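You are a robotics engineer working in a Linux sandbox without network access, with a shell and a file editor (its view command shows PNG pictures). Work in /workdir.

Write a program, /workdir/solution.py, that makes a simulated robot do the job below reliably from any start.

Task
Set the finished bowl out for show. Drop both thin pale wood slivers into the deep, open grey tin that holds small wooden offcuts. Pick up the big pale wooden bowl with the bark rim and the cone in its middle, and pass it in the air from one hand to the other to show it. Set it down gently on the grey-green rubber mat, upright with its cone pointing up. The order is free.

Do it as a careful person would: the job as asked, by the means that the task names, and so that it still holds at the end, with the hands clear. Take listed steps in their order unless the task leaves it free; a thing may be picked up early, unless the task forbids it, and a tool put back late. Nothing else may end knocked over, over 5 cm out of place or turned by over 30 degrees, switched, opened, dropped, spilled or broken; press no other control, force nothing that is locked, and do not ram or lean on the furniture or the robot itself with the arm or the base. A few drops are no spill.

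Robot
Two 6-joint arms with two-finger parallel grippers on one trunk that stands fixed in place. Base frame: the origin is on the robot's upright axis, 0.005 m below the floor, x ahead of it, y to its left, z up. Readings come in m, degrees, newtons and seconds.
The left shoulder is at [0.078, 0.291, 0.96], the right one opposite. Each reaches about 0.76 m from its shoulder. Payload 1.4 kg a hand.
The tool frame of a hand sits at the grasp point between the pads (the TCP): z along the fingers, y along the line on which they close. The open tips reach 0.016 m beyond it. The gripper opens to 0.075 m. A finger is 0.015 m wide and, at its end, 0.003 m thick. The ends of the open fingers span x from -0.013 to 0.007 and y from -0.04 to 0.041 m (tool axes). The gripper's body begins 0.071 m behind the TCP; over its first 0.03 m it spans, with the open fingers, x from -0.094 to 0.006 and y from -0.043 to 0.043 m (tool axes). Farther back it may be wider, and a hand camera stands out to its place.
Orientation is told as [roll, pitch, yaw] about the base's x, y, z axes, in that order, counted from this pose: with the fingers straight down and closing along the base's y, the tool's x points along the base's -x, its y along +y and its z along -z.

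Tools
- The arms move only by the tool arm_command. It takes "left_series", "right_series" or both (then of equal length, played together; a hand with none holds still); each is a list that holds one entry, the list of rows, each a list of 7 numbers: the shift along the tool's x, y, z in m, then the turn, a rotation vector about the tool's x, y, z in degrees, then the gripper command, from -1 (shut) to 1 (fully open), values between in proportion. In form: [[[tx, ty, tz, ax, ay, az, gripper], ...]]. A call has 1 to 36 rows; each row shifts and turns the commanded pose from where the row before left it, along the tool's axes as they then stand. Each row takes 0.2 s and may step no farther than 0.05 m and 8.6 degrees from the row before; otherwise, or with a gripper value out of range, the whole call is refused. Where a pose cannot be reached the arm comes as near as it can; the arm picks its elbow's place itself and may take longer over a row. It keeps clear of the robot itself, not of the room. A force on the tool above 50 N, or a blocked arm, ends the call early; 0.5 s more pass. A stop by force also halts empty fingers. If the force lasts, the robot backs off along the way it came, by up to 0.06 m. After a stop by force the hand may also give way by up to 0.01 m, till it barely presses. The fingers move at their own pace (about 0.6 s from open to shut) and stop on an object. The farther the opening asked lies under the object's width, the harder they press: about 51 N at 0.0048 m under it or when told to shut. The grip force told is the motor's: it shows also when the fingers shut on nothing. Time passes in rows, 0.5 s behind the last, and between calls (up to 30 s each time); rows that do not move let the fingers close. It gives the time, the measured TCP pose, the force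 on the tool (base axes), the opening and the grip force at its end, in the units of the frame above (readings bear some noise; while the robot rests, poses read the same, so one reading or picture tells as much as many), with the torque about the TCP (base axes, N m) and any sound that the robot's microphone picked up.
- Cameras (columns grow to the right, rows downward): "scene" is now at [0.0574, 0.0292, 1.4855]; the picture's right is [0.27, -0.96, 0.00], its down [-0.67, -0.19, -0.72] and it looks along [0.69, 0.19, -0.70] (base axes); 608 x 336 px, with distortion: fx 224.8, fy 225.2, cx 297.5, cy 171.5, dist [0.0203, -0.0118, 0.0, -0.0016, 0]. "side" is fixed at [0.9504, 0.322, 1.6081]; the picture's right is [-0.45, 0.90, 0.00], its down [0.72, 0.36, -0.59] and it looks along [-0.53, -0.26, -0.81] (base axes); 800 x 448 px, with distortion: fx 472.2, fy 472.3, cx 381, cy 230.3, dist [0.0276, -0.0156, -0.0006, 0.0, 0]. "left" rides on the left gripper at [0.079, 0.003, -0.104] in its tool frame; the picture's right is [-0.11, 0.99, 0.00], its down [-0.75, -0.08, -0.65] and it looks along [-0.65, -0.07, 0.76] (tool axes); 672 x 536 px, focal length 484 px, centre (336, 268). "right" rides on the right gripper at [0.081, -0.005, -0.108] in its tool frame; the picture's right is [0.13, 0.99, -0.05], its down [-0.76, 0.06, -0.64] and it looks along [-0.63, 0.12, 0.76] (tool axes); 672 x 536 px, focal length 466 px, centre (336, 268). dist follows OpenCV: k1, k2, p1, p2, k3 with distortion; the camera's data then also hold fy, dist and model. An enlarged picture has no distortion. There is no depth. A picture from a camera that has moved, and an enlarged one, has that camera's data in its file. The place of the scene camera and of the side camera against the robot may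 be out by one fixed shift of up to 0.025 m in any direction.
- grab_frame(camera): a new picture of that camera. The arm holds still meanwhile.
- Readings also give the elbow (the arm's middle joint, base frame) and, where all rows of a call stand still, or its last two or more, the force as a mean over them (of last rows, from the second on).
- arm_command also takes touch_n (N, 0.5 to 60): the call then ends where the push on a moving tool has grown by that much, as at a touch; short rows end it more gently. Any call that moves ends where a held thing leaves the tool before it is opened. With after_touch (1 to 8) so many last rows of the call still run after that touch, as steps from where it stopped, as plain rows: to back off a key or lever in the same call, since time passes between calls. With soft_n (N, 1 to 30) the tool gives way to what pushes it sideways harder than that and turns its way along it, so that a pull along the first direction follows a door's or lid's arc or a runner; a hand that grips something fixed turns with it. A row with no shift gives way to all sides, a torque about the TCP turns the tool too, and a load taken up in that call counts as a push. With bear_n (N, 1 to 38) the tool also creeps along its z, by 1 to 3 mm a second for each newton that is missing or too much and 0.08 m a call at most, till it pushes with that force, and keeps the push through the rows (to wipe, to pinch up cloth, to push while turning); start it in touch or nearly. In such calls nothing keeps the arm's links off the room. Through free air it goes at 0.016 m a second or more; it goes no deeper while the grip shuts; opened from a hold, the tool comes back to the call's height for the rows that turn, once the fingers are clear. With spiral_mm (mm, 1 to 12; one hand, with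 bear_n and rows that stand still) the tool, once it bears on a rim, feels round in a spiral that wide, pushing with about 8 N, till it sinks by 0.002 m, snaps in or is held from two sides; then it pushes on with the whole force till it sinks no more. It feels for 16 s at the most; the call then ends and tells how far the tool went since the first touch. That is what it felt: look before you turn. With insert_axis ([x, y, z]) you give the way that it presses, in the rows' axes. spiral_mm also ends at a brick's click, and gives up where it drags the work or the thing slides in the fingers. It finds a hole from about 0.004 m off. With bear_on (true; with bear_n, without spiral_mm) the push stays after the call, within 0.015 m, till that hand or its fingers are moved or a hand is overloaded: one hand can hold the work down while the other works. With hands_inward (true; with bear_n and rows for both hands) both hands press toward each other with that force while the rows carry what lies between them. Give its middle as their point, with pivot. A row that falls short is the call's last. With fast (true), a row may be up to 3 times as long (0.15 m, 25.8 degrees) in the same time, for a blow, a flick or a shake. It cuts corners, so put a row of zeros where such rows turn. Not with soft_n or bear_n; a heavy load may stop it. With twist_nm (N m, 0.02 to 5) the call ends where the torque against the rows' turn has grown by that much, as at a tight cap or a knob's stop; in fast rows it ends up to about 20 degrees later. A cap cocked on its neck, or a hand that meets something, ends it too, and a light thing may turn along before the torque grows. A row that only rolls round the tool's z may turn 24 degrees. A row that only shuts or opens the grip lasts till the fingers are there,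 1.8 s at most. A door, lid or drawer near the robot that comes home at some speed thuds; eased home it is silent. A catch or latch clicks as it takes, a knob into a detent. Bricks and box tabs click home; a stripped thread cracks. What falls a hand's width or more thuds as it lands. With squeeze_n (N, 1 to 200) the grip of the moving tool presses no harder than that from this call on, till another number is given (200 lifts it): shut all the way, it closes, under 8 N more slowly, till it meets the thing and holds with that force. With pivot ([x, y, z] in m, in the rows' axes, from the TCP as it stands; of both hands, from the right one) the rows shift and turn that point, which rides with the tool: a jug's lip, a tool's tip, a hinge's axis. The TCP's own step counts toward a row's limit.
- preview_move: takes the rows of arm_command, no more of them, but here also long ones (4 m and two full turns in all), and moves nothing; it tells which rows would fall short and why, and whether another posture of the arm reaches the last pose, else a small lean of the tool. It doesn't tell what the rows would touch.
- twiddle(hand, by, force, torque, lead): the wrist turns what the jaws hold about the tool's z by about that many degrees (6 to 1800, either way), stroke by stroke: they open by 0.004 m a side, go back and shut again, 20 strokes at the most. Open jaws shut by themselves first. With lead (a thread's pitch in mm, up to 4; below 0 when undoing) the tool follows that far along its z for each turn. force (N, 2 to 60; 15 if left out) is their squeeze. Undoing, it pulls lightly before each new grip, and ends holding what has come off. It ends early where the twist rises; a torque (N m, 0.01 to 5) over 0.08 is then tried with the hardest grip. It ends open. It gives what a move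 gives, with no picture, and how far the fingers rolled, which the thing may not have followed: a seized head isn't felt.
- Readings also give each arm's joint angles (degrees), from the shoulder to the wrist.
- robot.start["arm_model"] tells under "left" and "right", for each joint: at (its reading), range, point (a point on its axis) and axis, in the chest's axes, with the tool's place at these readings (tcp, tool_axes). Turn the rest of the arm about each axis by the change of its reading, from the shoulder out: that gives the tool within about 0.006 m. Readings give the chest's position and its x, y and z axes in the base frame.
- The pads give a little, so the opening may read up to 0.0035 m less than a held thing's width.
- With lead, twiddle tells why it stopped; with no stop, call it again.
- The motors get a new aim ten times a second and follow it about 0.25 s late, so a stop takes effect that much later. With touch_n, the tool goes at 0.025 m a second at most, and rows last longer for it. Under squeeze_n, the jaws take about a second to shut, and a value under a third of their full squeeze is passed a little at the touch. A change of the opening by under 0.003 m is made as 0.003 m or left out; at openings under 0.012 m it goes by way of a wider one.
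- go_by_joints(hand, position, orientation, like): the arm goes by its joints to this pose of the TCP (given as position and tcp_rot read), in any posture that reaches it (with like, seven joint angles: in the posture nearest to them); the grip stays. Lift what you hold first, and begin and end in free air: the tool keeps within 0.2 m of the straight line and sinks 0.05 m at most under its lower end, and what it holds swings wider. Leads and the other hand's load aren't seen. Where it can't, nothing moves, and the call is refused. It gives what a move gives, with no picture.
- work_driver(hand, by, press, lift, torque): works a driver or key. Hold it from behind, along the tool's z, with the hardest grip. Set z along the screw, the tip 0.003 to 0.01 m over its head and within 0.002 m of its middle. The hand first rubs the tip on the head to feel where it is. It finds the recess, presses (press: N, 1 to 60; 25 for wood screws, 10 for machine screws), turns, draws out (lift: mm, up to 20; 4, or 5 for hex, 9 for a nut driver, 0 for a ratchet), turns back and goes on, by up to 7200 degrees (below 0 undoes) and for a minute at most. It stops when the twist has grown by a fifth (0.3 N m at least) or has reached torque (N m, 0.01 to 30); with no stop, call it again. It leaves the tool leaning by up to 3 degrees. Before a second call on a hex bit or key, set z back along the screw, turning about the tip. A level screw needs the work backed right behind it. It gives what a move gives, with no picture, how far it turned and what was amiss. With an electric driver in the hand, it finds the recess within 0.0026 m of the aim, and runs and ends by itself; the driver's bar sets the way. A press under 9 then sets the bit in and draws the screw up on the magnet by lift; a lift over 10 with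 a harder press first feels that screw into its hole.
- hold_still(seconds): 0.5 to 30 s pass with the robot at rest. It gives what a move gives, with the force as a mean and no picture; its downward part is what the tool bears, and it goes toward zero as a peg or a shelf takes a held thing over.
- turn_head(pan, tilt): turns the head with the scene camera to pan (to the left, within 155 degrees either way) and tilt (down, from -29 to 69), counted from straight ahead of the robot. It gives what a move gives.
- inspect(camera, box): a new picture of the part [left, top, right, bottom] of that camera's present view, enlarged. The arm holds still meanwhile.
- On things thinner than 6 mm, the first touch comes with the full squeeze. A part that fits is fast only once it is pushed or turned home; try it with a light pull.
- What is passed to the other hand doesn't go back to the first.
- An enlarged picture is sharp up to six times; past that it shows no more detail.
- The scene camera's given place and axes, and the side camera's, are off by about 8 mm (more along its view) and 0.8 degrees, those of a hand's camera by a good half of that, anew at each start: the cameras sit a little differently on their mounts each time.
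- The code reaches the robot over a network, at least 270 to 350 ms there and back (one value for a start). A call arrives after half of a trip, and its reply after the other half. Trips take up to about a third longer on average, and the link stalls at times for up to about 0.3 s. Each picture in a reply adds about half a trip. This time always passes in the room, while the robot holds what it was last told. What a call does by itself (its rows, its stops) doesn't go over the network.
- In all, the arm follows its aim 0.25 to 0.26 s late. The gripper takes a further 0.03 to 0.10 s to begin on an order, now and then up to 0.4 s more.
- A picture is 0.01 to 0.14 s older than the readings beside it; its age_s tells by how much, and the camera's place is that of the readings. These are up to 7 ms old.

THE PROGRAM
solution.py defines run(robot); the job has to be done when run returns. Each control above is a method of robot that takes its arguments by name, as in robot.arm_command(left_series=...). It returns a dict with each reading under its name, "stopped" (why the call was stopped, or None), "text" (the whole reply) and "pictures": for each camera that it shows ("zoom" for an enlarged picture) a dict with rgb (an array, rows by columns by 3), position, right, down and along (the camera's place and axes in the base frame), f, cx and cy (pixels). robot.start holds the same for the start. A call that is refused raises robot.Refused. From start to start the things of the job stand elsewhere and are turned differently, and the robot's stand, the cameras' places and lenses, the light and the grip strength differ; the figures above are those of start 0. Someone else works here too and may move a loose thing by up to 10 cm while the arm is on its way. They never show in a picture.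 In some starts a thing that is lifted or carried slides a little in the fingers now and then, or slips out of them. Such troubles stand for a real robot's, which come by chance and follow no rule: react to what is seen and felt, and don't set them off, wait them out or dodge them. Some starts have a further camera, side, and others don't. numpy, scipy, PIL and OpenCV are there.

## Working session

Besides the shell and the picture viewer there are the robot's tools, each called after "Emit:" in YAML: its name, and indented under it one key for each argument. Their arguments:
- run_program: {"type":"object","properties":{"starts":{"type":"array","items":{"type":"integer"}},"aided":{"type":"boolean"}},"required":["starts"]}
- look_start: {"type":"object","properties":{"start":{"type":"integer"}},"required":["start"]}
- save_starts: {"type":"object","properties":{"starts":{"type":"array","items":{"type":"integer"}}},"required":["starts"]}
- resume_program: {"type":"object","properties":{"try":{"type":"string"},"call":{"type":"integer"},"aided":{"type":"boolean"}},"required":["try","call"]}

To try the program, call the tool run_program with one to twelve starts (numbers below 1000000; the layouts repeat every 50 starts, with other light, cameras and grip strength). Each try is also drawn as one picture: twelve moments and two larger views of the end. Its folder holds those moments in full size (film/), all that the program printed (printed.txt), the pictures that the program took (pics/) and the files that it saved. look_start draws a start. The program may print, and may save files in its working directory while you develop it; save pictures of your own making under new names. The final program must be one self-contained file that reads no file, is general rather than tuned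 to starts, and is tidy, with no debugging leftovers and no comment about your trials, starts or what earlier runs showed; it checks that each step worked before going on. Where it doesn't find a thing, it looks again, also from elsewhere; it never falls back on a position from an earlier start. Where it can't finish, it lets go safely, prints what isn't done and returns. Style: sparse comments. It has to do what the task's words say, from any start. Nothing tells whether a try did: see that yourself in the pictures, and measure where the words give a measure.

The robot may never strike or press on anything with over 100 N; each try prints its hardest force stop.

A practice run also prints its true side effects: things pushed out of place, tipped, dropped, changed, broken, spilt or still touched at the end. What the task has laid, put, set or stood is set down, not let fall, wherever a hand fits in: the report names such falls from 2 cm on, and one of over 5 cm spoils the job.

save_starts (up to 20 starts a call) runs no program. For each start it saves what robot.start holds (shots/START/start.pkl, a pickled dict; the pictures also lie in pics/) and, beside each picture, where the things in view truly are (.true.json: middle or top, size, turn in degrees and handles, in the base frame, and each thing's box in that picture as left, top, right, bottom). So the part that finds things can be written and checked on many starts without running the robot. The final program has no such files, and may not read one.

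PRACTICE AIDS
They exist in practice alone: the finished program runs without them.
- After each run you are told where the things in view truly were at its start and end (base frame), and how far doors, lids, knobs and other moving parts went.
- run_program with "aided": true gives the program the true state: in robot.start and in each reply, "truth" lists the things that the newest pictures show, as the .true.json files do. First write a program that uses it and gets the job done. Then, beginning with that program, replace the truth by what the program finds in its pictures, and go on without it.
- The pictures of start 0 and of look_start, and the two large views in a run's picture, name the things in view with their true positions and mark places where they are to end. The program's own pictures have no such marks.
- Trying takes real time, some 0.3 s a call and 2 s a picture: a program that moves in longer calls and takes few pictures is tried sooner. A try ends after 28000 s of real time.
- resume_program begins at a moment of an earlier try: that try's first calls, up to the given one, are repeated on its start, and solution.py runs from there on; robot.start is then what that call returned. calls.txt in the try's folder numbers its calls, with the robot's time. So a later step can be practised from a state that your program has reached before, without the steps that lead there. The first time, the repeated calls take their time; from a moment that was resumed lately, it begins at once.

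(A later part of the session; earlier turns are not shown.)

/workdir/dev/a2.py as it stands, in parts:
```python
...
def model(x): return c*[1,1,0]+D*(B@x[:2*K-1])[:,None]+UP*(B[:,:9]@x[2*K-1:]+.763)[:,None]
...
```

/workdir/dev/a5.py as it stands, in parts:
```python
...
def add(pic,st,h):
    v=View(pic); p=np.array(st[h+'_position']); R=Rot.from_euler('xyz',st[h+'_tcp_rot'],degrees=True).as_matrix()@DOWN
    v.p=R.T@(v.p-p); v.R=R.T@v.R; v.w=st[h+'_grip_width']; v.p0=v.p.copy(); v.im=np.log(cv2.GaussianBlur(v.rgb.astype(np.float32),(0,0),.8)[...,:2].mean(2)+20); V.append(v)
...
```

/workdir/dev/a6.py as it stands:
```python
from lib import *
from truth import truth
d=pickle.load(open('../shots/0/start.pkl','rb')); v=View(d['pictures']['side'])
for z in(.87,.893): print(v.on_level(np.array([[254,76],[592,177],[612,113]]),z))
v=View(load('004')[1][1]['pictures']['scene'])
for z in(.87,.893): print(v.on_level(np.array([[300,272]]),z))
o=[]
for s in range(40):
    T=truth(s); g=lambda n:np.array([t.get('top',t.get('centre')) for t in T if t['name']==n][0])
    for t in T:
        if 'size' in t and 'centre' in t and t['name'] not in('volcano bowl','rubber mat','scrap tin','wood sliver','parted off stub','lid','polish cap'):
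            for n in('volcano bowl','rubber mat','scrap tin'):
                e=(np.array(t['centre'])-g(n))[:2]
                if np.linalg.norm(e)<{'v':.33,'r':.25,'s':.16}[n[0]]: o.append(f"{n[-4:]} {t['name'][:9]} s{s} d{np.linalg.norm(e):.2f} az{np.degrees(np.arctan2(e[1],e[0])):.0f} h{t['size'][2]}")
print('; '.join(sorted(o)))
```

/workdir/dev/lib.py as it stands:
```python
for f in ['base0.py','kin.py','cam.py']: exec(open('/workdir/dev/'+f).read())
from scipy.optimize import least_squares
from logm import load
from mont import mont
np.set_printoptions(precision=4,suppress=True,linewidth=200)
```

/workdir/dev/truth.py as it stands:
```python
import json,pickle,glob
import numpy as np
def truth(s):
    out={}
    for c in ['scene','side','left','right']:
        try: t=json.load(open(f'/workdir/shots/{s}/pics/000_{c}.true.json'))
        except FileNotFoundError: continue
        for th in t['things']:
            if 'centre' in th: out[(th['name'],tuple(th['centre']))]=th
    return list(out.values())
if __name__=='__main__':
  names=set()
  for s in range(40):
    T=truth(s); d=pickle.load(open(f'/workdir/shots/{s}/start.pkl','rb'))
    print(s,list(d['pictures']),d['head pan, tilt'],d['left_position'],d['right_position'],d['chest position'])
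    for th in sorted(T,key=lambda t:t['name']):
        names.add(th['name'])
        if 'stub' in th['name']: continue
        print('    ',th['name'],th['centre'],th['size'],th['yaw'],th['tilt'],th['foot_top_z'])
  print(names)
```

```bash
cd /workdir/dev; sed -i "s/if t\['name'\]==n\]\[0\])/if t['name']==n]+[[9,9,9]])[0]/" a6.py; python3 a6.py | tail -1
mkdir -p parts; cat > parts/10_head.py <<'E'
"""Drop the two slivers into the scrap tin, pass the bowl between the hands and stand it on the mat.

The things' places and the errors of cameras and arms are estimated together, by fitting outlines
to the pictures. Lengths are in metres and angles in degrees; a pose is a pair (place, axes).
"""
import itertools

import cv2
import numpy as np
from scipy import ndimage
from scipy.spatial import cKDTree
from scipy.spatial.transform import Rotation

UP = np.array([0.0, 0.0, 1.0])
FLAT = np.array([1.0, 1.0, 0.0])
DOWN = np.diag([-1.0, 1.0, -1.0])

WIDEST = 0.075
TIP = np.array([0.003, 0.0, 0.016])
STIFFNESS = np.array([80.0, 80.0, 80.0, 10.0, 10.0, 10.0])  # N m per radian
# A fingertip as its hand's camera sees it, in tool axes with y counted from the pad.
FINGER_OUTLINE = np.array([[6, 10.8, -20], [6, 6.9, -8], [6, 5, 4], [5.2, 3.3, 16], [5.2, 0.2, 16],
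                           [-6.9, 0, 12], [-11.8, 0, 6], [-19.5, 0, -3]]) / 1000

MAT_THICKNESS = 0.005
SLIVER_THICKNESS = 0.004
# The bowl's rough proportions, in mean radii of its rim, and the rise of its wall.
CONE_HEIGHT, MOUTH_RADIUS, RIM_HEIGHT, WALL_RISE = 0.85, 0.18, 0.565, 0.52


class Setback(Exception):
    """A step did not work out."""


def unit(v):
    v = np.asarray(v, float)
    return v / np.maximum(np.linalg.norm(v, axis=-1, keepdims=True), 1e-12)


def rotation(vector):
    return cv2.Rodrigues(np.radians(np.asarray(vector, float)))[0]


def rotation_vector(R):
    return Rotation.from_matrix(R).as_rotvec(degrees=True)


def toward(angle):
    angle = np.radians(angle)
    return np.stack([np.cos(angle), np.sin(angle), np.zeros_like(angle)], -1)


def heading(v):
    return np.degrees(np.arctan2(v[1], v[0]))


def wrap(angle):
    return (angle + 180) % 360 - 180


def compose(a, b):
    return a[0] + a[1] @ b[0], a[1] @ b[1]


def inverse(a):
    return -a[1].T @ a[0], a[1].T


def small_pose(six):
    return six[:3], rotation(six[3:])


def shifted(pose, by):
    return pose[0] + by, pose[1]


def leaning(yaw, lean, tilt=0.0):
    """Tool axes with the fingers down, leaning toward the heading yaw and tilted across it."""
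    return rotation(UP * yaw) @ rotation([tilt, 0, 0]) @ rotation([0, -lean, 0]) @ DOWN


def level_grid(low, high, step, z):
    x, y = np.meshgrid(np.arange(low[0], high[0], step), np.arange(low[1], high[1], step))
    return np.stack([x, y, np.full_like(x, z)], -1)


def sample(image, uv):
    """The picture's values at these pixels, zero outside it."""
    uv = np.clip(uv, -9999, 9999).astype(np.float32)
    values = cv2.remap(image, uv.reshape(-1, uv.shape[-2], 2), None, cv2.INTER_LINEAR)
    return values.reshape(uv.shape[:-1] + image.shape[2:])


def disc(diameter):
    return cv2.getStructuringElement(cv2.MORPH_ELLIPSE, (diameter, diameter))


def peaks(score, apart, count):
    found = np.argwhere(score == ndimage.maximum_filter(score, apart))
    return sorted(map(tuple, found), key=lambda at: -score[at])[:count]
E
cat > parts/20_view.py <<'E'
class View:
    """A picture and its camera. A hand's camera comes with the hand that carries it."""

    def __init__(self, picture, belief, camera, hand=None):
        self.belief, self.camera, self.hand = belief, camera, hand
        self.rgb = cv2.GaussianBlur(np.asarray(picture["rgb"], np.float32), (0, 0), 0.7)
        self.light = np.log(self.rgb[..., :2].mean(2) + 20)
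        self.f = np.array([picture["f"], picture.get("fy", picture["f"])], float)
        self.c = np.array([picture["cx"], picture["cy"]], float) - 0.5
        self.dist = np.array(picture.get("dist", np.zeros(5)), float)
        axes = np.array([picture["right"], picture["down"], picture["along"]], float).T
        self.given = np.array(picture["position"], float), Rotation.from_matrix(axes).as_matrix()
        self.unknowns = [camera]
        if hand:
            self.q, self.opening = hand.q.copy(), hand.width
            self.given = compose(inverse(hand.arm.pose(hand.q)), self.given)
            self.unknowns += [camera + part for part in (" joints", " tool", " play")]
        self.free = np.zeros(self.light.shape, np.float32)
        self.free[2:-2, 2:-2] = 1
        self.place()

    def place(self):
        pose = compose(self.given, small_pose(self.belief[self.camera]))
        if self.hand:
            self.tool = self.hand.pose(self.q)
            pose = compose(self.tool, pose)
        self.p, self.R = pose

    def project(self, points):
        d = (np.asarray(points, float) - self.p) @ self.R
        n = d[..., :2] / np.maximum(d[..., 2:], 1e-3)
        if self.dist.any():
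            k1, k2, p1, p2, k3 = self.dist
            x, y = np.clip(n[..., 0], -2, 2), np.clip(n[..., 1], -2, 2)
            r = np.minimum(x * x + y * y, 3.0)
            shear = np.stack([2 * p1 * x * y + p2 * (r + 2 * x * x), p1 * (r + 2 * y * y) + 2 * p2 * x * y], -1)
            n = n * (1 + k1 * r + k2 * r * r + k3 * r ** 3)[..., None] + shear
        return n * self.f + self.c

    def on_level(self, uv, z):
        """Where the rays through these pixels of an undistorted picture meet the height z."""
        n = (np.asarray(uv, float) - self.c) / self.f
        rays = np.concatenate([n, np.ones_like(n[..., :1])], -1) @ self.R.T
        return self.p + rays * ((z - self.p[2]) / np.minimum(rays[..., 2], -1e-3))[..., None]

    def pixels_per_metre(self, point):
        return self.f[0] / max((point - self.p) @ self.R[:, 2], 0.03)

    def colours(self, points):
        return sample(self.rgb, self.project(points))

    def sees(self, points):
        return sample(self.free, self.project(points)) > 0.99

    def silhouette(self, points, grow=0):
        mask = np.zeros(self.free.shape, np.uint8)
        points = points[(points - self.p) @ self.R[:, 2] > 0.02]
        if len(points) > 2:
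            hull = cv2.convexHull(np.clip(self.project(points), -9999, 9999).round().astype(np.int32))
            cv2.fillConvexPoly(mask, hull, 1)
            cv2.polylines(mask, [hull], True, 1, 1 + 2 * grow)
        return mask > 0

    def hide(self, points, grow=2):
        self.free[self.silhouette(points, grow)] = 0

    def hide_balls(self, centres, radii):
        for centre, radius, uv in zip(centres, radii, self.project(centres)):
            if (centre - self.p) @ self.R[:, 2] > 0.06:
                cv2.circle(self.free, (int(uv[0]), int(uv[1])), int(radius * self.pixels_per_metre(centre)), 0, -1)

    def trace(self, points, tangents):
        """Pixels of an outline and its normals, which point to its right: the brighter side."""
        uv = self.project(points)
        along = unit(self.project(points + 1e-4 * tangents) - uv)
        return uv, along[..., ::-1] * [-1, 1]

    def contrast(self, uv, normal, reach):
        bright, dark = uv + reach * normal, uv - reach * normal
        seen = np.minimum(sample(self.free, bright), sample(self.free, dark)) > 0.99
        return (sample(self.light, bright) - sample(self.light, dark)) * seen

    def edges(self, uv, normal, width):
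        """How far along each normal the best edge lies, and whether there is one."""
        steps = np.linspace(-width, width, 2 * int(min(4 * width, 30)) + 1)
        rise = self.contrast(uv[:, None] + steps[:, None] * normal[:, None], normal[:, None], 1.2)
        best = (rise * (1 - 0.4 * (steps / width) ** 2)).argmax(1)
        return steps[best], (rise[np.arange(len(uv)), best] > 0.055) & (np.abs(steps[best]) < width)


class Belief:
    """One Gaussian estimate over named groups of unknowns."""

    def __init__(self):
        self.mean, self.cov, self.slots = np.zeros(0), np.zeros((0, 0)), {}
        self.random = np.random.default_rng(0)

    def __getitem__(self, name):
        return self.mean[self.slots[name]]

    def __contains__(self, name):
        return name in self.slots

    def spread(self, name):
        return np.sqrt(self.cov.diagonal()[self.slots[name]])

    def assume(self, name, value, spread):
        if name not in self.slots:
            self.slots[name] = len(self.mean) + np.arange(len(spread))
            self.mean, self.cov = np.pad(self.mean, (0, len(spread))), np.pad(self.cov, (0, len(spread)))
        slots = self.slots[name]
        self.mean[slots], self.cov[slots], self.cov[:, slots] = value, 0, 0
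        self.loosen(name, spread)

    def loosen(self, name, spread):
        self.cov[self.slots[name], self.slots[name]] += np.square(spread)

    def fit(self, view, names, outline, rough=0.0006, need=0.55):
        """Update from the edges along outline(), which gives points and tangents good to `rough`.

        Returns the share of the visible outline that was found, or 0 and changes nothing.
        """
        slots = np.concatenate([self.slots[name] for name in view.unknowns + names])
        root = np.linalg.cholesky(self.cov[np.ix_(slots, slots)] + 1e-12 * np.eye(len(slots)))
        prior, gain = self.mean, np.linalg.solve(root, self.cov[slots]).T

        def trace(u):
            self.mean = prior + gain @ u
            view.place()
            return view.trace(*outline())

        view.place()
        points = outline()[0]
        seen = view.sees(points)
        if seen.sum() < 12:
            return 0.0
        noise = np.hypot(0.5, rough * view.pixels_per_metre(np.median(points[seen], 0)))
        u, information, share = EdgeSearch(view, trace, noise).solve(len(slots))
        if share < need or u @ u > 45:
            trace(0 * u)
            return 0.0
        trace(u)
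        self.cov = self.cov + gain @ (np.linalg.inv(information) - np.eye(len(u))) @ gain.T
        return share


class EdgeSearch:
    """Finds the unknowns u, standard normal beforehand, that lay trace(u) on a picture's edges."""

    def __init__(self, view, trace, noise):
        self.view, self.trace, self.noise = view, trace, noise

    def linearise(self, u):
        self.origin = u
        self.uv, self.normal = self.trace(u)
        self.slope = np.stack([(self.trace(u + 0.01 * e)[0] - self.uv) / 0.01 for e in np.eye(len(u))], -1)
        inside = (np.abs(self.uv / self.view.free.shape[::-1] - 0.5) < 0.6).all(1)
        self.slope[~inside] = 0
        _, sizes, modes = np.linalg.svd(self.slope.reshape(-1, len(u)), full_matrices=False)
        return sizes / np.sqrt(max(inside.sum(), 1)), modes

    def pixels(self, u):
        return self.uv + np.tensordot(u - self.origin, self.slope, (-1, -1))

    def score(self, u, reach):
        rise = np.clip(self.view.contrast(self.pixels(u), self.normal, reach), -0.3, 0.3)
        return rise.mean(-1) * np.exp(-0.008 * (u * u).sum(-1))

    def refine(self, u, widths):
        across = np.einsum("ni,nik->nk", self.normal, self.slope)
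        for width in widths:
            uv = self.pixels(u)
            offset, found = self.view.edges(uv, self.normal, width)
            wanted, scale = offset + across @ u, max(self.noise, width / 4)
            for _ in range(3):
                # Neighbouring edge points err together, so they count as twenty at the most.
                weight = found / (scale ** 2 + (wanted - across @ u) ** 2 / 2) * 20 / max(found.sum(), 40)
                information = np.eye(len(u)) + (across.T * weight) @ across
                u = np.linalg.solve(information, (across.T * weight) @ wanted)
        matched = found & (np.abs(wanted - across @ u) < 2 * self.noise)
        return u, information, matched.sum() / max((sample(self.view.free, uv) > 0.99).sum(), 20)

    def solve(self, count):
        sizes, modes = self.linearise(np.zeros(count))
        fine, trials = 3 * self.noise, []
        for start in np.outer([0, -1, 1, -2, 2] if sizes[0] > 25 else [0], modes[0]):
            sizes, modes = self.linearise(start)
            spread = np.minimum(1.3, 25 / np.maximum(sizes[:8], 1e-6))
            guesses = start + self.view.belief.random.normal(size=(2500, len(spread))) * spread @ modes[:8]
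            reach = np.clip(sizes[0] / 3, 2, 7)
            for guess in [start, *guesses[np.argsort(-self.score(guesses, reach))[:8]]]:
                u = self.refine(guess, [fine + 2 * reach, fine + reach, fine + 1, fine])[0]
                trials.append((self.score(u, 1.5 * self.noise + 0.5), u))
        u = max(trials, key=lambda trial: trial[0])[1]
        for width in (fine + 4, fine + 1, fine):
            self.linearise(u)
            u, information, share = self.refine(u, [width])
        return u, information, share
E
cat > parts/30_arm.py <<'E'
class Arm:
    """Kinematics of one arm."""

    def __init__(self, model, chest):
        used = [0, 1, 3, 4, 5, 6]
        at, point, axis = (np.array(model[key], float)[used] for key in ("at", "point", "axis"))
        self.low, self.high = np.array(model["range"], float)[used].T
        self.side = -np.sign(axis[0, 2])
        self.foot = np.array(chest) + [point[0, 0], point[0, 1], point[1, 2]]
        self.offset = np.linalg.norm((point[1] - point[0])[:2])
        self.upper = np.linalg.norm(point[2] - point[1])
        forearm = point[3] - point[2]
        self.fore = np.linalg.norm(forearm)
        self.crook = np.degrees(np.arctan2(forearm @ np.cross(axis[1], UP), forearm[2])) - at[1] - at[2]
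        wrist = point[4] + axis[4] * ((point[3] - point[4]) @ axis[4])
        self.link = np.linalg.norm(wrist - point[3])
        self.tool = np.array(model["tool_axes"]) @ (np.array(model["tcp"]) - wrist)

    def chain(self, q):
        """Shoulder, elbow, both wrist points and TCP, and the tool's axes."""
        plane = rotation(-self.side * q[0] * UP)
        pitch = q[1] + q[2] + q[3]
        angles = np.radians([q[1], q[1] + q[2] + self.crook, pitch])
        links = np.outer(np.sin(angles), plane[:, 0]) + np.outer(np.cos(angles), UP)
        links *= np.array([[self.upper], [self.fore], [self.link]])
        R = (plane @ rotation([0, pitch - 180, 0]) @ rotation([self.side * (q[4] - 90), 0, 0])
             @ rotation(self.side * q[5] * UP) @ DOWN)
        return np.cumsum([self.foot + self.offset * plane[:, 0], *links, R @ self.tool], axis=0), R

    def pose(self, q):
        points, R = self.chain(q)
        return points[-1], R

    def joints(self, p, R):
        """Joint angles for a tool pose, whatever their ranges; the arm is stretched if it is too far."""
        w = p - R @ self.tool - self.foot
        M = rotation(-heading(w) * UP) @ R @ DOWN
        pitch = np.arctan2(M[0, 2], M[2, 2]) + np.pi
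        swing, roll = np.degrees([-np.arcsin(np.clip(M[1, 2], -1, 1)), np.arctan2(M[1, 0], M[1, 1])])
        r = np.hypot(w[0], w[1]) - self.offset - self.link * np.sin(pitch)
        z = w[2] - self.link * np.cos(pitch)
        c = np.clip((r * r + z * z - self.upper ** 2 - self.fore ** 2) / (2 * self.upper * self.fore), -1, 1)
        bend = np.arccos(c)
        shoulder = np.degrees(np.arctan2(r, z) - np.arctan2(self.fore * np.sin(bend), self.upper + self.fore * c))
        elbow = np.degrees(bend) - self.crook
        return np.array([-self.side * heading(w), shoulder, elbow, np.degrees(pitch) - shoulder - elbow,
                         90 + self.side * swing, self.side * roll])

    def margin(self, q):
        """Degrees left to the nearest joint end, or to a stretched or folded elbow."""
        return min((q - self.low).min(), (self.high - q).min(), (q[2] + self.crook - 18) / 2, 160 - q[2])

    def sag(self, q, centre):
        """Degrees that each joint gives for a newton hung on this point of the tool."""
        def height(angles):
            p, R = self.pose(angles)
            return p[2] + R[2] @ centre
        levers = np.array([height(q - step) - height(q + step) for step in 0.5 * np.eye(6)]) / np.radians(1)
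        return np.degrees(levers / STIFFNESS)


class Hand:
    """One arm: its readings, what it was told, what it bears and where it truly is."""

    def __init__(self, name, start, belief):
        self.name, self.belief = name, belief
        self.arm = Arm(start["arm_model"][name], start["chest position"])
        belief.assume(name, 0, [0.003, 0.003, 0.006, 0.4, 0.4, 0.4])
        belief.assume(name + " joints", 0, [0.5, 0.5, 0.5, 1.2, 1.2, 1.2])
        belief.assume(name + " tool", 0, [0.004, 0.004, 0.004, 2.0, 2.0, 3.5])
        self.forget_play()
        self.weight, self.load_centre = 0.0, np.zeros(3)
        self.read(start)
        self.opening = self.width
        self.resume()

    def read(self, reply):
        axes = Rotation.from_euler("xyz", reply[self.name + "_tcp_rot"], degrees=True).as_matrix() @ DOWN
        self.q = self.arm.joints(np.array(reply[self.name + "_position"]), axes)
        self.width = reply[self.name + "_grip_width"]

    def forget_play(self):
        self.belief.assume(self.name + " play", 0, [0.0012] * 3 + [0.35] * 3)

    def resume(self):
        """Take the readings as the aim, as after a call that was cut short."""
        self.aim, self.trim = self.q.copy(), np.zeros(6)
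        self.told = self.arm.pose(self.command(self.aim, self.weight, self.trim))

    def command(self, q, weight, trim):
        q = q + trim - (weight * self.arm.sag(q, self.load_centre) if weight else 0)
        q[2] = max(q[2], 10 - self.arm.crook)
        return np.clip(q, self.arm.low + 0.3, self.arm.high - 0.3)

    def borne(self):
        """The weight on the hand, from how far its joints give."""
        sag = self.arm.sag(self.q, self.load_centre)
        return (self.q - self.arm.joints(*self.told)) @ sag / (sag @ sag)

    def tool_error(self):
        return small_pose(self.belief[self.name + " tool"] + self.belief[self.name + " play"])

    def pose(self, q=None):
        q = self.q if q is None else q
        return compose(self.arm.pose(q + self.belief[self.name + " joints"]), self.tool_error())

    def solve(self, pose):
        return self.arm.joints(*compose(pose, inverse(self.tool_error()))) - self.belief[self.name + " joints"]

    def tucked(self, direction):
        return np.array([-self.arm.side * direction, -20.0, 100.0, 78.0, 90.0, 0.0])

    def balls(self, q, opening):
        """Centres and radii of balls that fill the fingers (the first four), the hand and the arm."""
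        points, _ = self.arm.chain(q)
        p, R = self.pose(q)
        half = opening / 2
        pairs = [(-0.003, half + 0.002, 0.004, 0.01), (-0.016, half + 0.006, -0.03, 0.02),
                 (-0.015, half + 0.018, -0.072, 0.026), (-0.07, half + 0.018, -0.076, 0.026),
                 (-0.044, 0.055, -0.09, 0.025)]
        body = np.array([(x, side * y, z, r) for x, y, z, r in pairs for side in (1, -1)]
                        + [(-0.044, 0, -0.11, 0.042), (-0.044, 0, -0.166, 0.045), (0.088, 0, -0.112, 0.028),
                           (0.035, 0, -0.12, 0.018)])
        across = toward(90 - self.arm.side * q[0])
        motor = points[3] + 0.05 * np.cross(unit(points[3] - points[2]), across)
        links = np.vstack([motor, np.linspace(points[2], points[1], 7), np.linspace(points[1], points[0], 6)[1:4]])
        return np.vstack([p + body[:, :3] @ R.T, links]), np.append(body[:, 3], np.full(len(links), 0.045))
E
cat > parts/40_bench.py <<'E'
def ring(radius, z, angles):
    """Points and tangents of a level arc about the origin, brighter outside."""
    return toward(angles) * np.reshape(radius, (-1, 1)) + UP * np.reshape(z, (-1, 1)), toward(angles + 90)


def tint(rgb):
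    """Warmth (red over blue) and redness (red over green), as logarithms."""
    level = np.log(rgb + 8)
    return level[..., :1] - level[..., :0:-1]


class Bench:
    """What stands on the bench, and how it is found in pictures."""

    ANGLES = np.arange(0.0, 360.0, 2.0)

    def __init__(self, belief):
        self.belief = belief
        self.radii = self.flaws = self.top = None
        self.tin_found = False
        self.clutter = np.zeros((0, 3))

    @property
    def height(self):
        return self.belief["mat"][2] - MAT_THICKNESS

    @property
    def mat(self):
        return self.belief["mat"][:3]

    @property
    def tin(self):
        """The middle of the tin's mouth."""
        x, y, _, depth = self.belief["tin"]
        return np.array([x, y, self.height + depth])

    @property
    def bowl(self):
        """The pose of the bowl's foot."""
        x, y, z, roll, pitch, yaw = self.belief["bowl"]
        return np.array([x, y, self.height + z]), rotation([roll, pitch, 0]) @ rotation(UP * yaw)

    def expect_bowl(self, pose, shift, turn):
        p, R = pose
        axis = np.cross(UP, R[:, 2])
        tilt = unit(axis) * np.degrees(np.arctan2(np.linalg.norm(axis), R[2, 2]))
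        yaw = heading((rotation(-tilt) @ R)[:, 0])
        self.belief.assume("bowl", [p[0], p[1], p[2] - self.height, tilt[0], tilt[1], yaw], [shift] * 3 + [turn] * 3)

    def wood_colour(self, view):
        """The colour of the bench top in this picture."""
        grid = level_grid([0.38, -0.45], [0.75, 0.6], 0.008, self.height if "mat" in self.belief else 0.8)
        colours = view.colours(grid)[view.sees(grid)]
        if len(colours) < 50:
            colours = view.rgb.reshape(-1, 3)[::50]
        warm = colours[colours[:, 0] >= np.percentile(colours[:, 0], 90) * 0.7]
        return np.median(warm, 0)

    def mat_corners(self, grow=0.0):
        yaw, length, width = self.belief["mat"][3:]
        corners = np.array([[1, -1, 0], [1, 1, 0], [-1, 1, 0], [-1, -1, 0]]) * [length / 2 + grow, width / 2 + grow, 0]
        return self.mat + corners @ rotation(UP * yaw).T

    def fit_mat(self, view, need=0.55):
        along = np.linspace(0.04, 0.96, 24)[:, None, None]
        corners = self.mat_corners()
        facing = (np.cross(np.roll(corners, -1, 0) - corners, UP) * (view.p - corners)).sum(1) > 0

        def outline():
            starts = self.mat_corners()
            sides = np.roll(starts, -1, 0) - starts
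            points = starts + along * sides - np.outer(facing, UP) * MAT_THICKNESS
            return points.reshape(-1, 3), np.tile(unit(sides), (len(along), 1))
        return self.belief.fit(view, ["mat"], outline, need=need)

    def spot_mats(self, view, z):
        """Dark, even squares on the wood at about this height: middle, turn and side of the likeliest."""
        step, band, found = 0.005, 4, []
        plan = level_grid([-0.6, -0.6], [0.6, 0.6], step, 0.0)
        for yaw in range(-45, 45, 5):
            grid = plan @ rotation(UP * yaw).T + [0.5, 0.0, z]
            light = sample(view.light, view.project(grid))
            warmth = tint(view.colours(grid))[..., 0]
            woodiness = light + warmth
            allowed = view.sees(grid) & (np.abs(grid[..., 0] - 0.55) < 0.3)
            for side in range(31, 63, 2):
                inner = cv2.blur(woodiness, (side - 2, side - 2))
                uneven = np.sqrt(np.maximum(cv2.blur(woodiness ** 2, (side - 2, side - 2)) - inner ** 2, 0))
                rises = []
                for axis, way in itertools.product((0, 1), (1, -1)):
                    strip = cv2.blur(woodiness, (band - 1, side) if axis else (side, band - 1))
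                    rises.append(np.roll(strip, way * ((side + band) // 2), axis)
                                 - np.roll(strip, way * ((side - band) // 2), axis))
                score = (np.min(rises, 0) + 0.5 * np.mean(rises, 0) - uneven) * allowed
                at = np.unravel_index(score.argmax(), score.shape)
                found.append((score[at], grid[at], yaw, side * step))
        best = []
        for score, middle, yaw, side in sorted(found, key=lambda entry: -entry[0]):
            if score > 0.15 and all(np.linalg.norm(middle - other[0]) > 0.1 for other in best):
                best.append((middle, yaw, side))
        return best[:3]

    @staticmethod
    def tin_outline(radius, depth, away):
        """The far wall against the bright lip, the lip against the near wall, and that against the bench."""
        far = ring(radius - 0.002, depth, np.linspace(-100, 100, 40) + away)
        near = ring(radius, depth - 0.002, np.linspace(120, 240, 24) + away)
        foot = ring(radius - 0.001, 0.0, np.linspace(100, 260, 24) + away)
        return np.vstack([far[0], near[0], foot[0]]), np.vstack([far[1], -near[1], foot[1]])

    def fit_tin(self, view):
        away = heading(self.tin - view.p)

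        def outline():
            x, y, radius, depth = self.belief["tin"]
            points, tangents = self.tin_outline(radius, depth, away)
            return points + [x, y, self.height], tangents
        return self.belief.fit(view, ["mat", "tin"], outline, rough=0.0008, need=0.5)

    def spot_tins(self, view):
        """Places where something round, dark and grey stands, likeliest first."""
        wood = self.wood_colour(view)
        grey = np.clip((tint(wood)[0] - tint(view.rgb)[..., 0]) / 0.3, 0, 1)
        dark = np.clip(np.log(wood[0] / (view.rgb[..., 0] + 1)) / 0.6, 0, 1)
        tinny = cv2.GaussianBlur((dark * (0.5 + 0.5 * grey) * view.free).astype(np.float32), (0, 0), 0.7)
        tinny[view.silhouette(self.mat_corners())] *= 0.4
        grid = level_grid([0.25, -0.75], [0.85, 0.75], 0.007, self.height)
        angles = np.arange(0.0, 360.0, 20.0)
        inside = sample(tinny, view.project(grid[:, :, None] + ring(0.034, 0.04, angles)[0])).mean(-1)
        around = sample(tinny, view.project(grid[:, :, None] + ring(0.074, 0.03, angles)[0])).mean(-1)
        score = inside - around
        return [grid[at] for at in peaks(score, 13, 5) if score[at] > 0.25]

    def holds_offcuts(self, view):
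        """Whether the tin is deep, grey inside and has bits of wood in it."""
        _, _, radius, depth = self.belief["tin"]
        grid = level_grid([-radius] * 2, [radius] * 2, 0.0015, 0.0)
        warmth = tint(view.colours(self.tin + grid))[np.linalg.norm(grid, axis=-1) < 0.85 * radius, 0]
        wood = tint(self.wood_colour(view))[0]
        grey = np.percentile(warmth, 35)
        return depth > 0.8 * radius and wood - grey > 0.25 and (warmth > (grey + wood) / 2).mean() > 0.015

    def tin_points(self):
        _, _, radius, depth = self.belief["tin"]
        return np.vstack([self.tin + ring(radius, -z, self.ANGLES[::7])[0] for z in np.linspace(0, depth, 5)])

    def rim(self):
        """The line where the bark meets the inside of the bowl, in the bowl's own axes."""
        _, _, x, y, z, size = self.belief["form"]
        radii = self.radii * size
        return ring(radii, z + WALL_RISE * (radii - radii.mean()), self.ANGLES)[0] + [x, y, 0]

    def fit_bowl(self, view, need=0.55):
        p, R = self.bowl
        from_above = unit(view.p - p - R[:, 2] * self.belief["form"][0]) @ R[:, 2] > 0.3

        def outline():
            place, axes = self.bowl
            points = self.rim()
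            tangents = unit(np.roll(points, 2, 0) - np.roll(points, -2, 0))
            if from_above:
                cone, mouth = self.belief["form"][:2]
                lip = ring(mouth, cone, self.ANGLES[::3])
                points, tangents = np.vstack([points, lip[0]]), np.vstack([tangents, lip[1]])
            return place + points @ axes.T, tangents @ axes.T
        return self.belief.fit(view, ["mat", "bowl", "form"], outline, rough=0.001, need=need)

    def bowl_points(self, pose):
        """Points all over the bowl's underside, rim and cone."""
        rim = self.rim()[::3]
        cone, mouth = self.belief["form"][:2]
        edge = rim + 0.006 * toward(self.ANGLES[::3])
        wall = [edge - (toward(self.ANGLES[::3]) + WALL_RISE * UP) * inward - 0.008 * UP
                for inward in (0, 0.02, 0.04, 0.06)]
        points = np.vstack([rim, *wall, ring(mouth + 0.003, cone, self.ANGLES[::12])[0]])
        return pose[0] + points @ pose[1].T

    def follow_rim(self, view, mouth, size):
        """Follow the bark round the cone whose mouth shows at this pixel: foot, radii and clearness."""
        foot = view.on_level(mouth, self.height + CONE_HEIGHT * size) - UP * CONE_HEIGHT * size
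        radii = size * np.arange(0.68, 1.4, 0.008)
        spokes = toward(self.ANGLES)[:, None] * radii[:, None]
        points = foot + spokes + UP * (RIM_HEIGHT * size + WALL_RISE * (radii - size))[:, None]
        light = sample(view.light, view.project(points))
        fall = np.roll(light, 2, 1) - np.roll(light, -2, 1)
        dimmed = np.maximum.accumulate(light, 1) - np.roll(light, 3, 1)
        gain = (np.clip(fall, -0.1, 0.25) + 0.1 * fall - 0.5 * np.clip(dimmed - 0.1, 0, 0.4))
        gain *= ndimage.minimum_filter1d(view.sees(points), 7, 1)
        gain[:, :3] = gain[:, -3:] = 0
        jumps = 0.012 * np.abs(np.subtract.outer(*[np.arange(len(radii))] * 2)) ** 1.5
        total, choices, count = np.zeros(len(radii)), [], len(self.ANGLES)
        for row in np.vstack([gain[-30:], gain, gain[:30]]):
            options = total - jumps
            choices.append(options.argmax(1))
            total = options.max(1) + row
        path = [total.argmax()]
        for choice in choices[:0:-1]:
            path.append(choice[path[-1]])
        path = np.array(path[::-1][30:30 + count])
        return foot, radii[path], (gain[np.arange(count), path] > 0.08).mean()

    def spot_bowls(self, view, low, high):
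        """Dark mouths in pale wood with bark all round them: their places, likeliest first."""
        size = 0.14
        grid = level_grid(low, high, 0.004, self.height + CONE_HEIGHT * size)
        light = sample(view.light, view.project(grid))
        soft = cv2.GaussianBlur(light, (0, 0), 1.0)
        around = [np.roll(soft, np.round(10 * toward(angle)[:2]).astype(int), (0, 1)) for angle in self.ANGLES[::15]]
        hollow = cv2.filter2D(light, -1, disc(13) / disc(13).sum())
        score = (0.7 * np.mean(around, 0) + 0.3 * np.min(around, 0) - hollow)
        score *= ndimage.minimum_filter(view.sees(grid), 11)
        found = [(self.follow_rim(view, view.project(grid[at]), size)[2], grid[at])
                 for at in peaks(score, 15, 6) if score[at] > 0.15]
        return [mouth for _, mouth in sorted(found, key=lambda entry: -entry[0])]

    def learn_bowl(self, view, mouth):
        """Measure the standing bowl whose cone opens at about this place."""
        self.belief.assume("mouth", [*mouth[:2], 0.025], [0.006, 0.006, 0.003])

        def outline():
            x, y, radius = self.belief["mouth"]
            points, tangents = ring(radius, mouth[2], self.ANGLES[::3])
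            return points + [x, y, 0], tangents
        if not self.belief.fit(view, ["mouth"], outline, need=0.7):
            return False
        x, y, radius = self.belief["mouth"]
        pixel, size = view.project([x, y, mouth[2]]), radius / MOUTH_RADIUS
        for _ in range(3):
            foot, radii, clearness = self.follow_rim(view, pixel, size)
            size = radii.mean()
        if clearness < 0.75 or not 0.1 < size < 0.19:
            return False
        self.radii = ndimage.gaussian_filter1d(radii, 1.5, mode="wrap")
        self.belief.assume("form", [CONE_HEIGHT * size, radius, 0, 0, RIM_HEIGHT * size, 1],
                           [0.003, 0.002, 0.002, 0.002, 0.003, 0.02])
        self.belief.assume("bowl", [*foot[:2], 0, 0, 0, 0], [0.008, 0.008, 0.0015, 0.1, 0.1, 0.3])
        inward = (toward(self.ANGLES) + WALL_RISE * UP)[:, None] * np.linspace(0.008, 0.025, 8)[:, None]
        wall = sample(view.light, view.project(foot + self.rim()[:, None] - inward)).mean(1)
        stained = ndimage.median_filter(wall, 25, mode="wrap") - wall > 0.15
        notched = ndimage.median_filter(radii, 17, mode="wrap") - radii > 0.006
        self.flaws = self.ANGLES[stained | notched]
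        return self.fit_bowl(view) > 0

    def map_clutter(self, view):
        """Stack up points wherever something that is not wood rises from the bench top."""
        wood = self.wood_colour(view)
        off_tint = np.abs(tint(view.rgb) - tint(wood)) / [0.3, 0.13]
        woody = (off_tint.max(-1) < 1) & (view.rgb[..., 0] > 0.45 * wood[0])
        known = view.silhouette(self.mat_corners(), 2) | view.silhouette(self.tin_points(), 2)
        if self.radii is not None:
            known |= view.silhouette(self.bowl_points(self.bowl), 3)
        grid = level_grid([0.2, -0.9], [0.95, 0.95], 0.0125, self.height)
        bare = sample((woody | known).astype(np.float32), view.project(grid)) > 0.5
        labels, _ = ndimage.label(ndimage.binary_opening(bare, np.ones((6, 6))))
        largest = labels == np.bincount(labels[labels > 0], minlength=2).argmax()
        top = np.zeros(bare.shape, np.uint8)
        cv2.fillConvexPoly(top, cv2.convexHull(np.argwhere(largest)[:, ::-1].astype(np.int32)), 1)
        self.top = cKDTree(grid[top > 0][:, :2])
        cells = grid[ndimage.binary_erosion(top, iterations=3)]
        levels = np.arange(0.01, 0.3, 0.015)
        columns = cells[:, None] + UP * levels[:, None]
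        foreign = sample((~woody & ~known) * view.free, view.project(columns))
        evidence = np.cumsum(foreign - 0.65, 1)
        filled = (np.arange(len(levels)) <= evidence.argmax(1)[:, None]) & (foreign[:, :2].min(1) > 0.5)[:, None]
        self.clutter = columns[filled & (evidence.max(1) > 0.5)[:, None]]

    def spot_slivers(self, view, middle, reach):
        """Thin pale strips that lie on the mat or the bench: middle, heading and length, clearest first."""
        step = 0.001
        grid = level_grid(middle[:2] - reach, middle[:2] + reach, step, self.mat[2] + SLIVER_THICKNESS)
        uv = view.project(grid)
        free = view.free * ~view.silhouette(self.tin_points(), 1)
        if self.radii is not None:
            free *= ~view.silhouette(self.bowl_points(self.bowl))
        rgb, seen = sample(view.rgb, uv), sample(free, uv) > 0.99
        wood = self.wood_colour(view)
        pale = rgb.min(-1)
        ground = cv2.morphologyEx(pale, cv2.MORPH_OPEN, disc(21))
        standing_out = pale - ground
        mask = (standing_out > 0.5 * cv2.dilate(standing_out, disc(15))) & (pale > 1.2 * ground + 8) & seen
        labels, _ = ndimage.label(ndimage.binary_opening(mask, np.ones((2, 2))))
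        found = []
        for label, box in enumerate(ndimage.find_objects(labels), 1):
            box = tuple(slice(max(s.start - 8, 0), s.stop + 8) for s in box)
            blob = labels[box] == label
            if not 70 < blob.sum() < 1200:
                continue
            points = grid[box][blob]
            spreads, axes = np.linalg.eigh(np.cov(points[:, :2].T))
            width, length = np.sqrt(13 * np.abs(spreads))
            colour = np.median(rgb[box][blob], 0)
            border = ndimage.binary_dilation(blob, iterations=7) & ~ndimage.binary_dilation(blob, iterations=3)
            clearness = colour.min() / np.percentile(pale[box][border] + 1, 75)
            whiter = colour.min() > 1.15 * wood.min() and tint(colour)[0] < tint(wood)[0] - 0.15
            centre = points.mean(0)
            on_bench = self.top is None or self.top.query(centre[:2])[0] < 0.012
            if whiter and on_bench and clearness > 1.2 and 0.022 < length < 0.09 and width < min(0.017, length / 2.2):
                if np.abs((centre - self.mat) @ rotation(UP * self.belief["mat"][3]))[:2].max() > self.belief["mat"][4] / 2:
                    centre = view.on_level(view.project(centre), self.height + SLIVER_THICKNESS)
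                found.append((clearness * colour.min(), centre, heading(axes[:, 1]), length))
        return [entry[1:] for entry in sorted(found, key=lambda entry: -entry[0])]
E
```

```text
 mat felt wax  s11 d0.24 az-29 h0.041;  mat felt wax  s27 d0.23 az-36 h0.042;  mat felt wax  s33 d0.22 az-38 h0.037;  mat felt wax  s37 d0.24 az-28 h0.039;  mat green dye s36 d0.25 az12 h0.102;  mat oil appli s12 d0.25 az-36 h0.045;  mat oil appli s15 d0.24 az-20 h0.04;  mat oil appli s2 d0.21 az-45 h0.043;  mat oil appli s20 d0.24 az-14 h0.044;  mat oil appli s21 d0.20 az7 h0.045;  mat oil appli s25 d0.20 az-18 h0.044;  mat oil appli s30 d0.23 az-56 h0.036;  mat oil appli s33 d0.19 az-13 h0.037;  mat oil appli s34 d0.24 az-55 h0.036;  mat oil appli s37 d0.22 az0 h0.039;  tin felt wax  s11 d0.16 az43 h0.041;  tin felt wax  s14 d0.10 az30 h0.041;  tin felt wax  s25 d0.14 az13 h0.044;  tin felt wax  s30 d0.14 az-13 h0.036;  tin felt wax  s37 d0.14 az46 h0.039;  tin mount boa s11 d0.15 az-4 h0.001;  tin mount boa s15 d0.16 az-15 h0.001;  tin mount boa s37 d0.15 az-24 h0.001;  tin oil appli s34 d0.15 az15 h0.036;  tin oil appli s7 d0.13 az-6 h0.043;  tin oil bottl s35 d0.16 az-88 h0.138;  tin oil bottl s37 d0.14 az-138 h0.151; bowl birch bla s21 d0.32 az58 h0.064; bowl birch bla s37 d0.31 az61 h0.062; bowl deionised s20 d0.33 az101 h0.254; bowl deionised s4 d0.33 az94 h0.234; bowl glue bott s29 d0.27 az109 h0.157; bowl green dye s11 d0.32 az97 h0.105; bowl green dye s7 d0.32 az99 h0.1; bowl oil appli s21 d0.28 az-62 h0.045; bowl oil bottl s18 d0.24 az116 h0.133; bowl oil bottl s20 d0.30 az69 h0.15; bowl oil bottl s26 d0.31 az89 h0.148; bowl penetrati s37 d0.24 az107 h0.168; bowl penetrati s38 d0.30 az76 h0.172; bowl polish ca s27 d0.32 az75 h0.107; bowl polish ca s4 d0.29 az72 h0.094
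```

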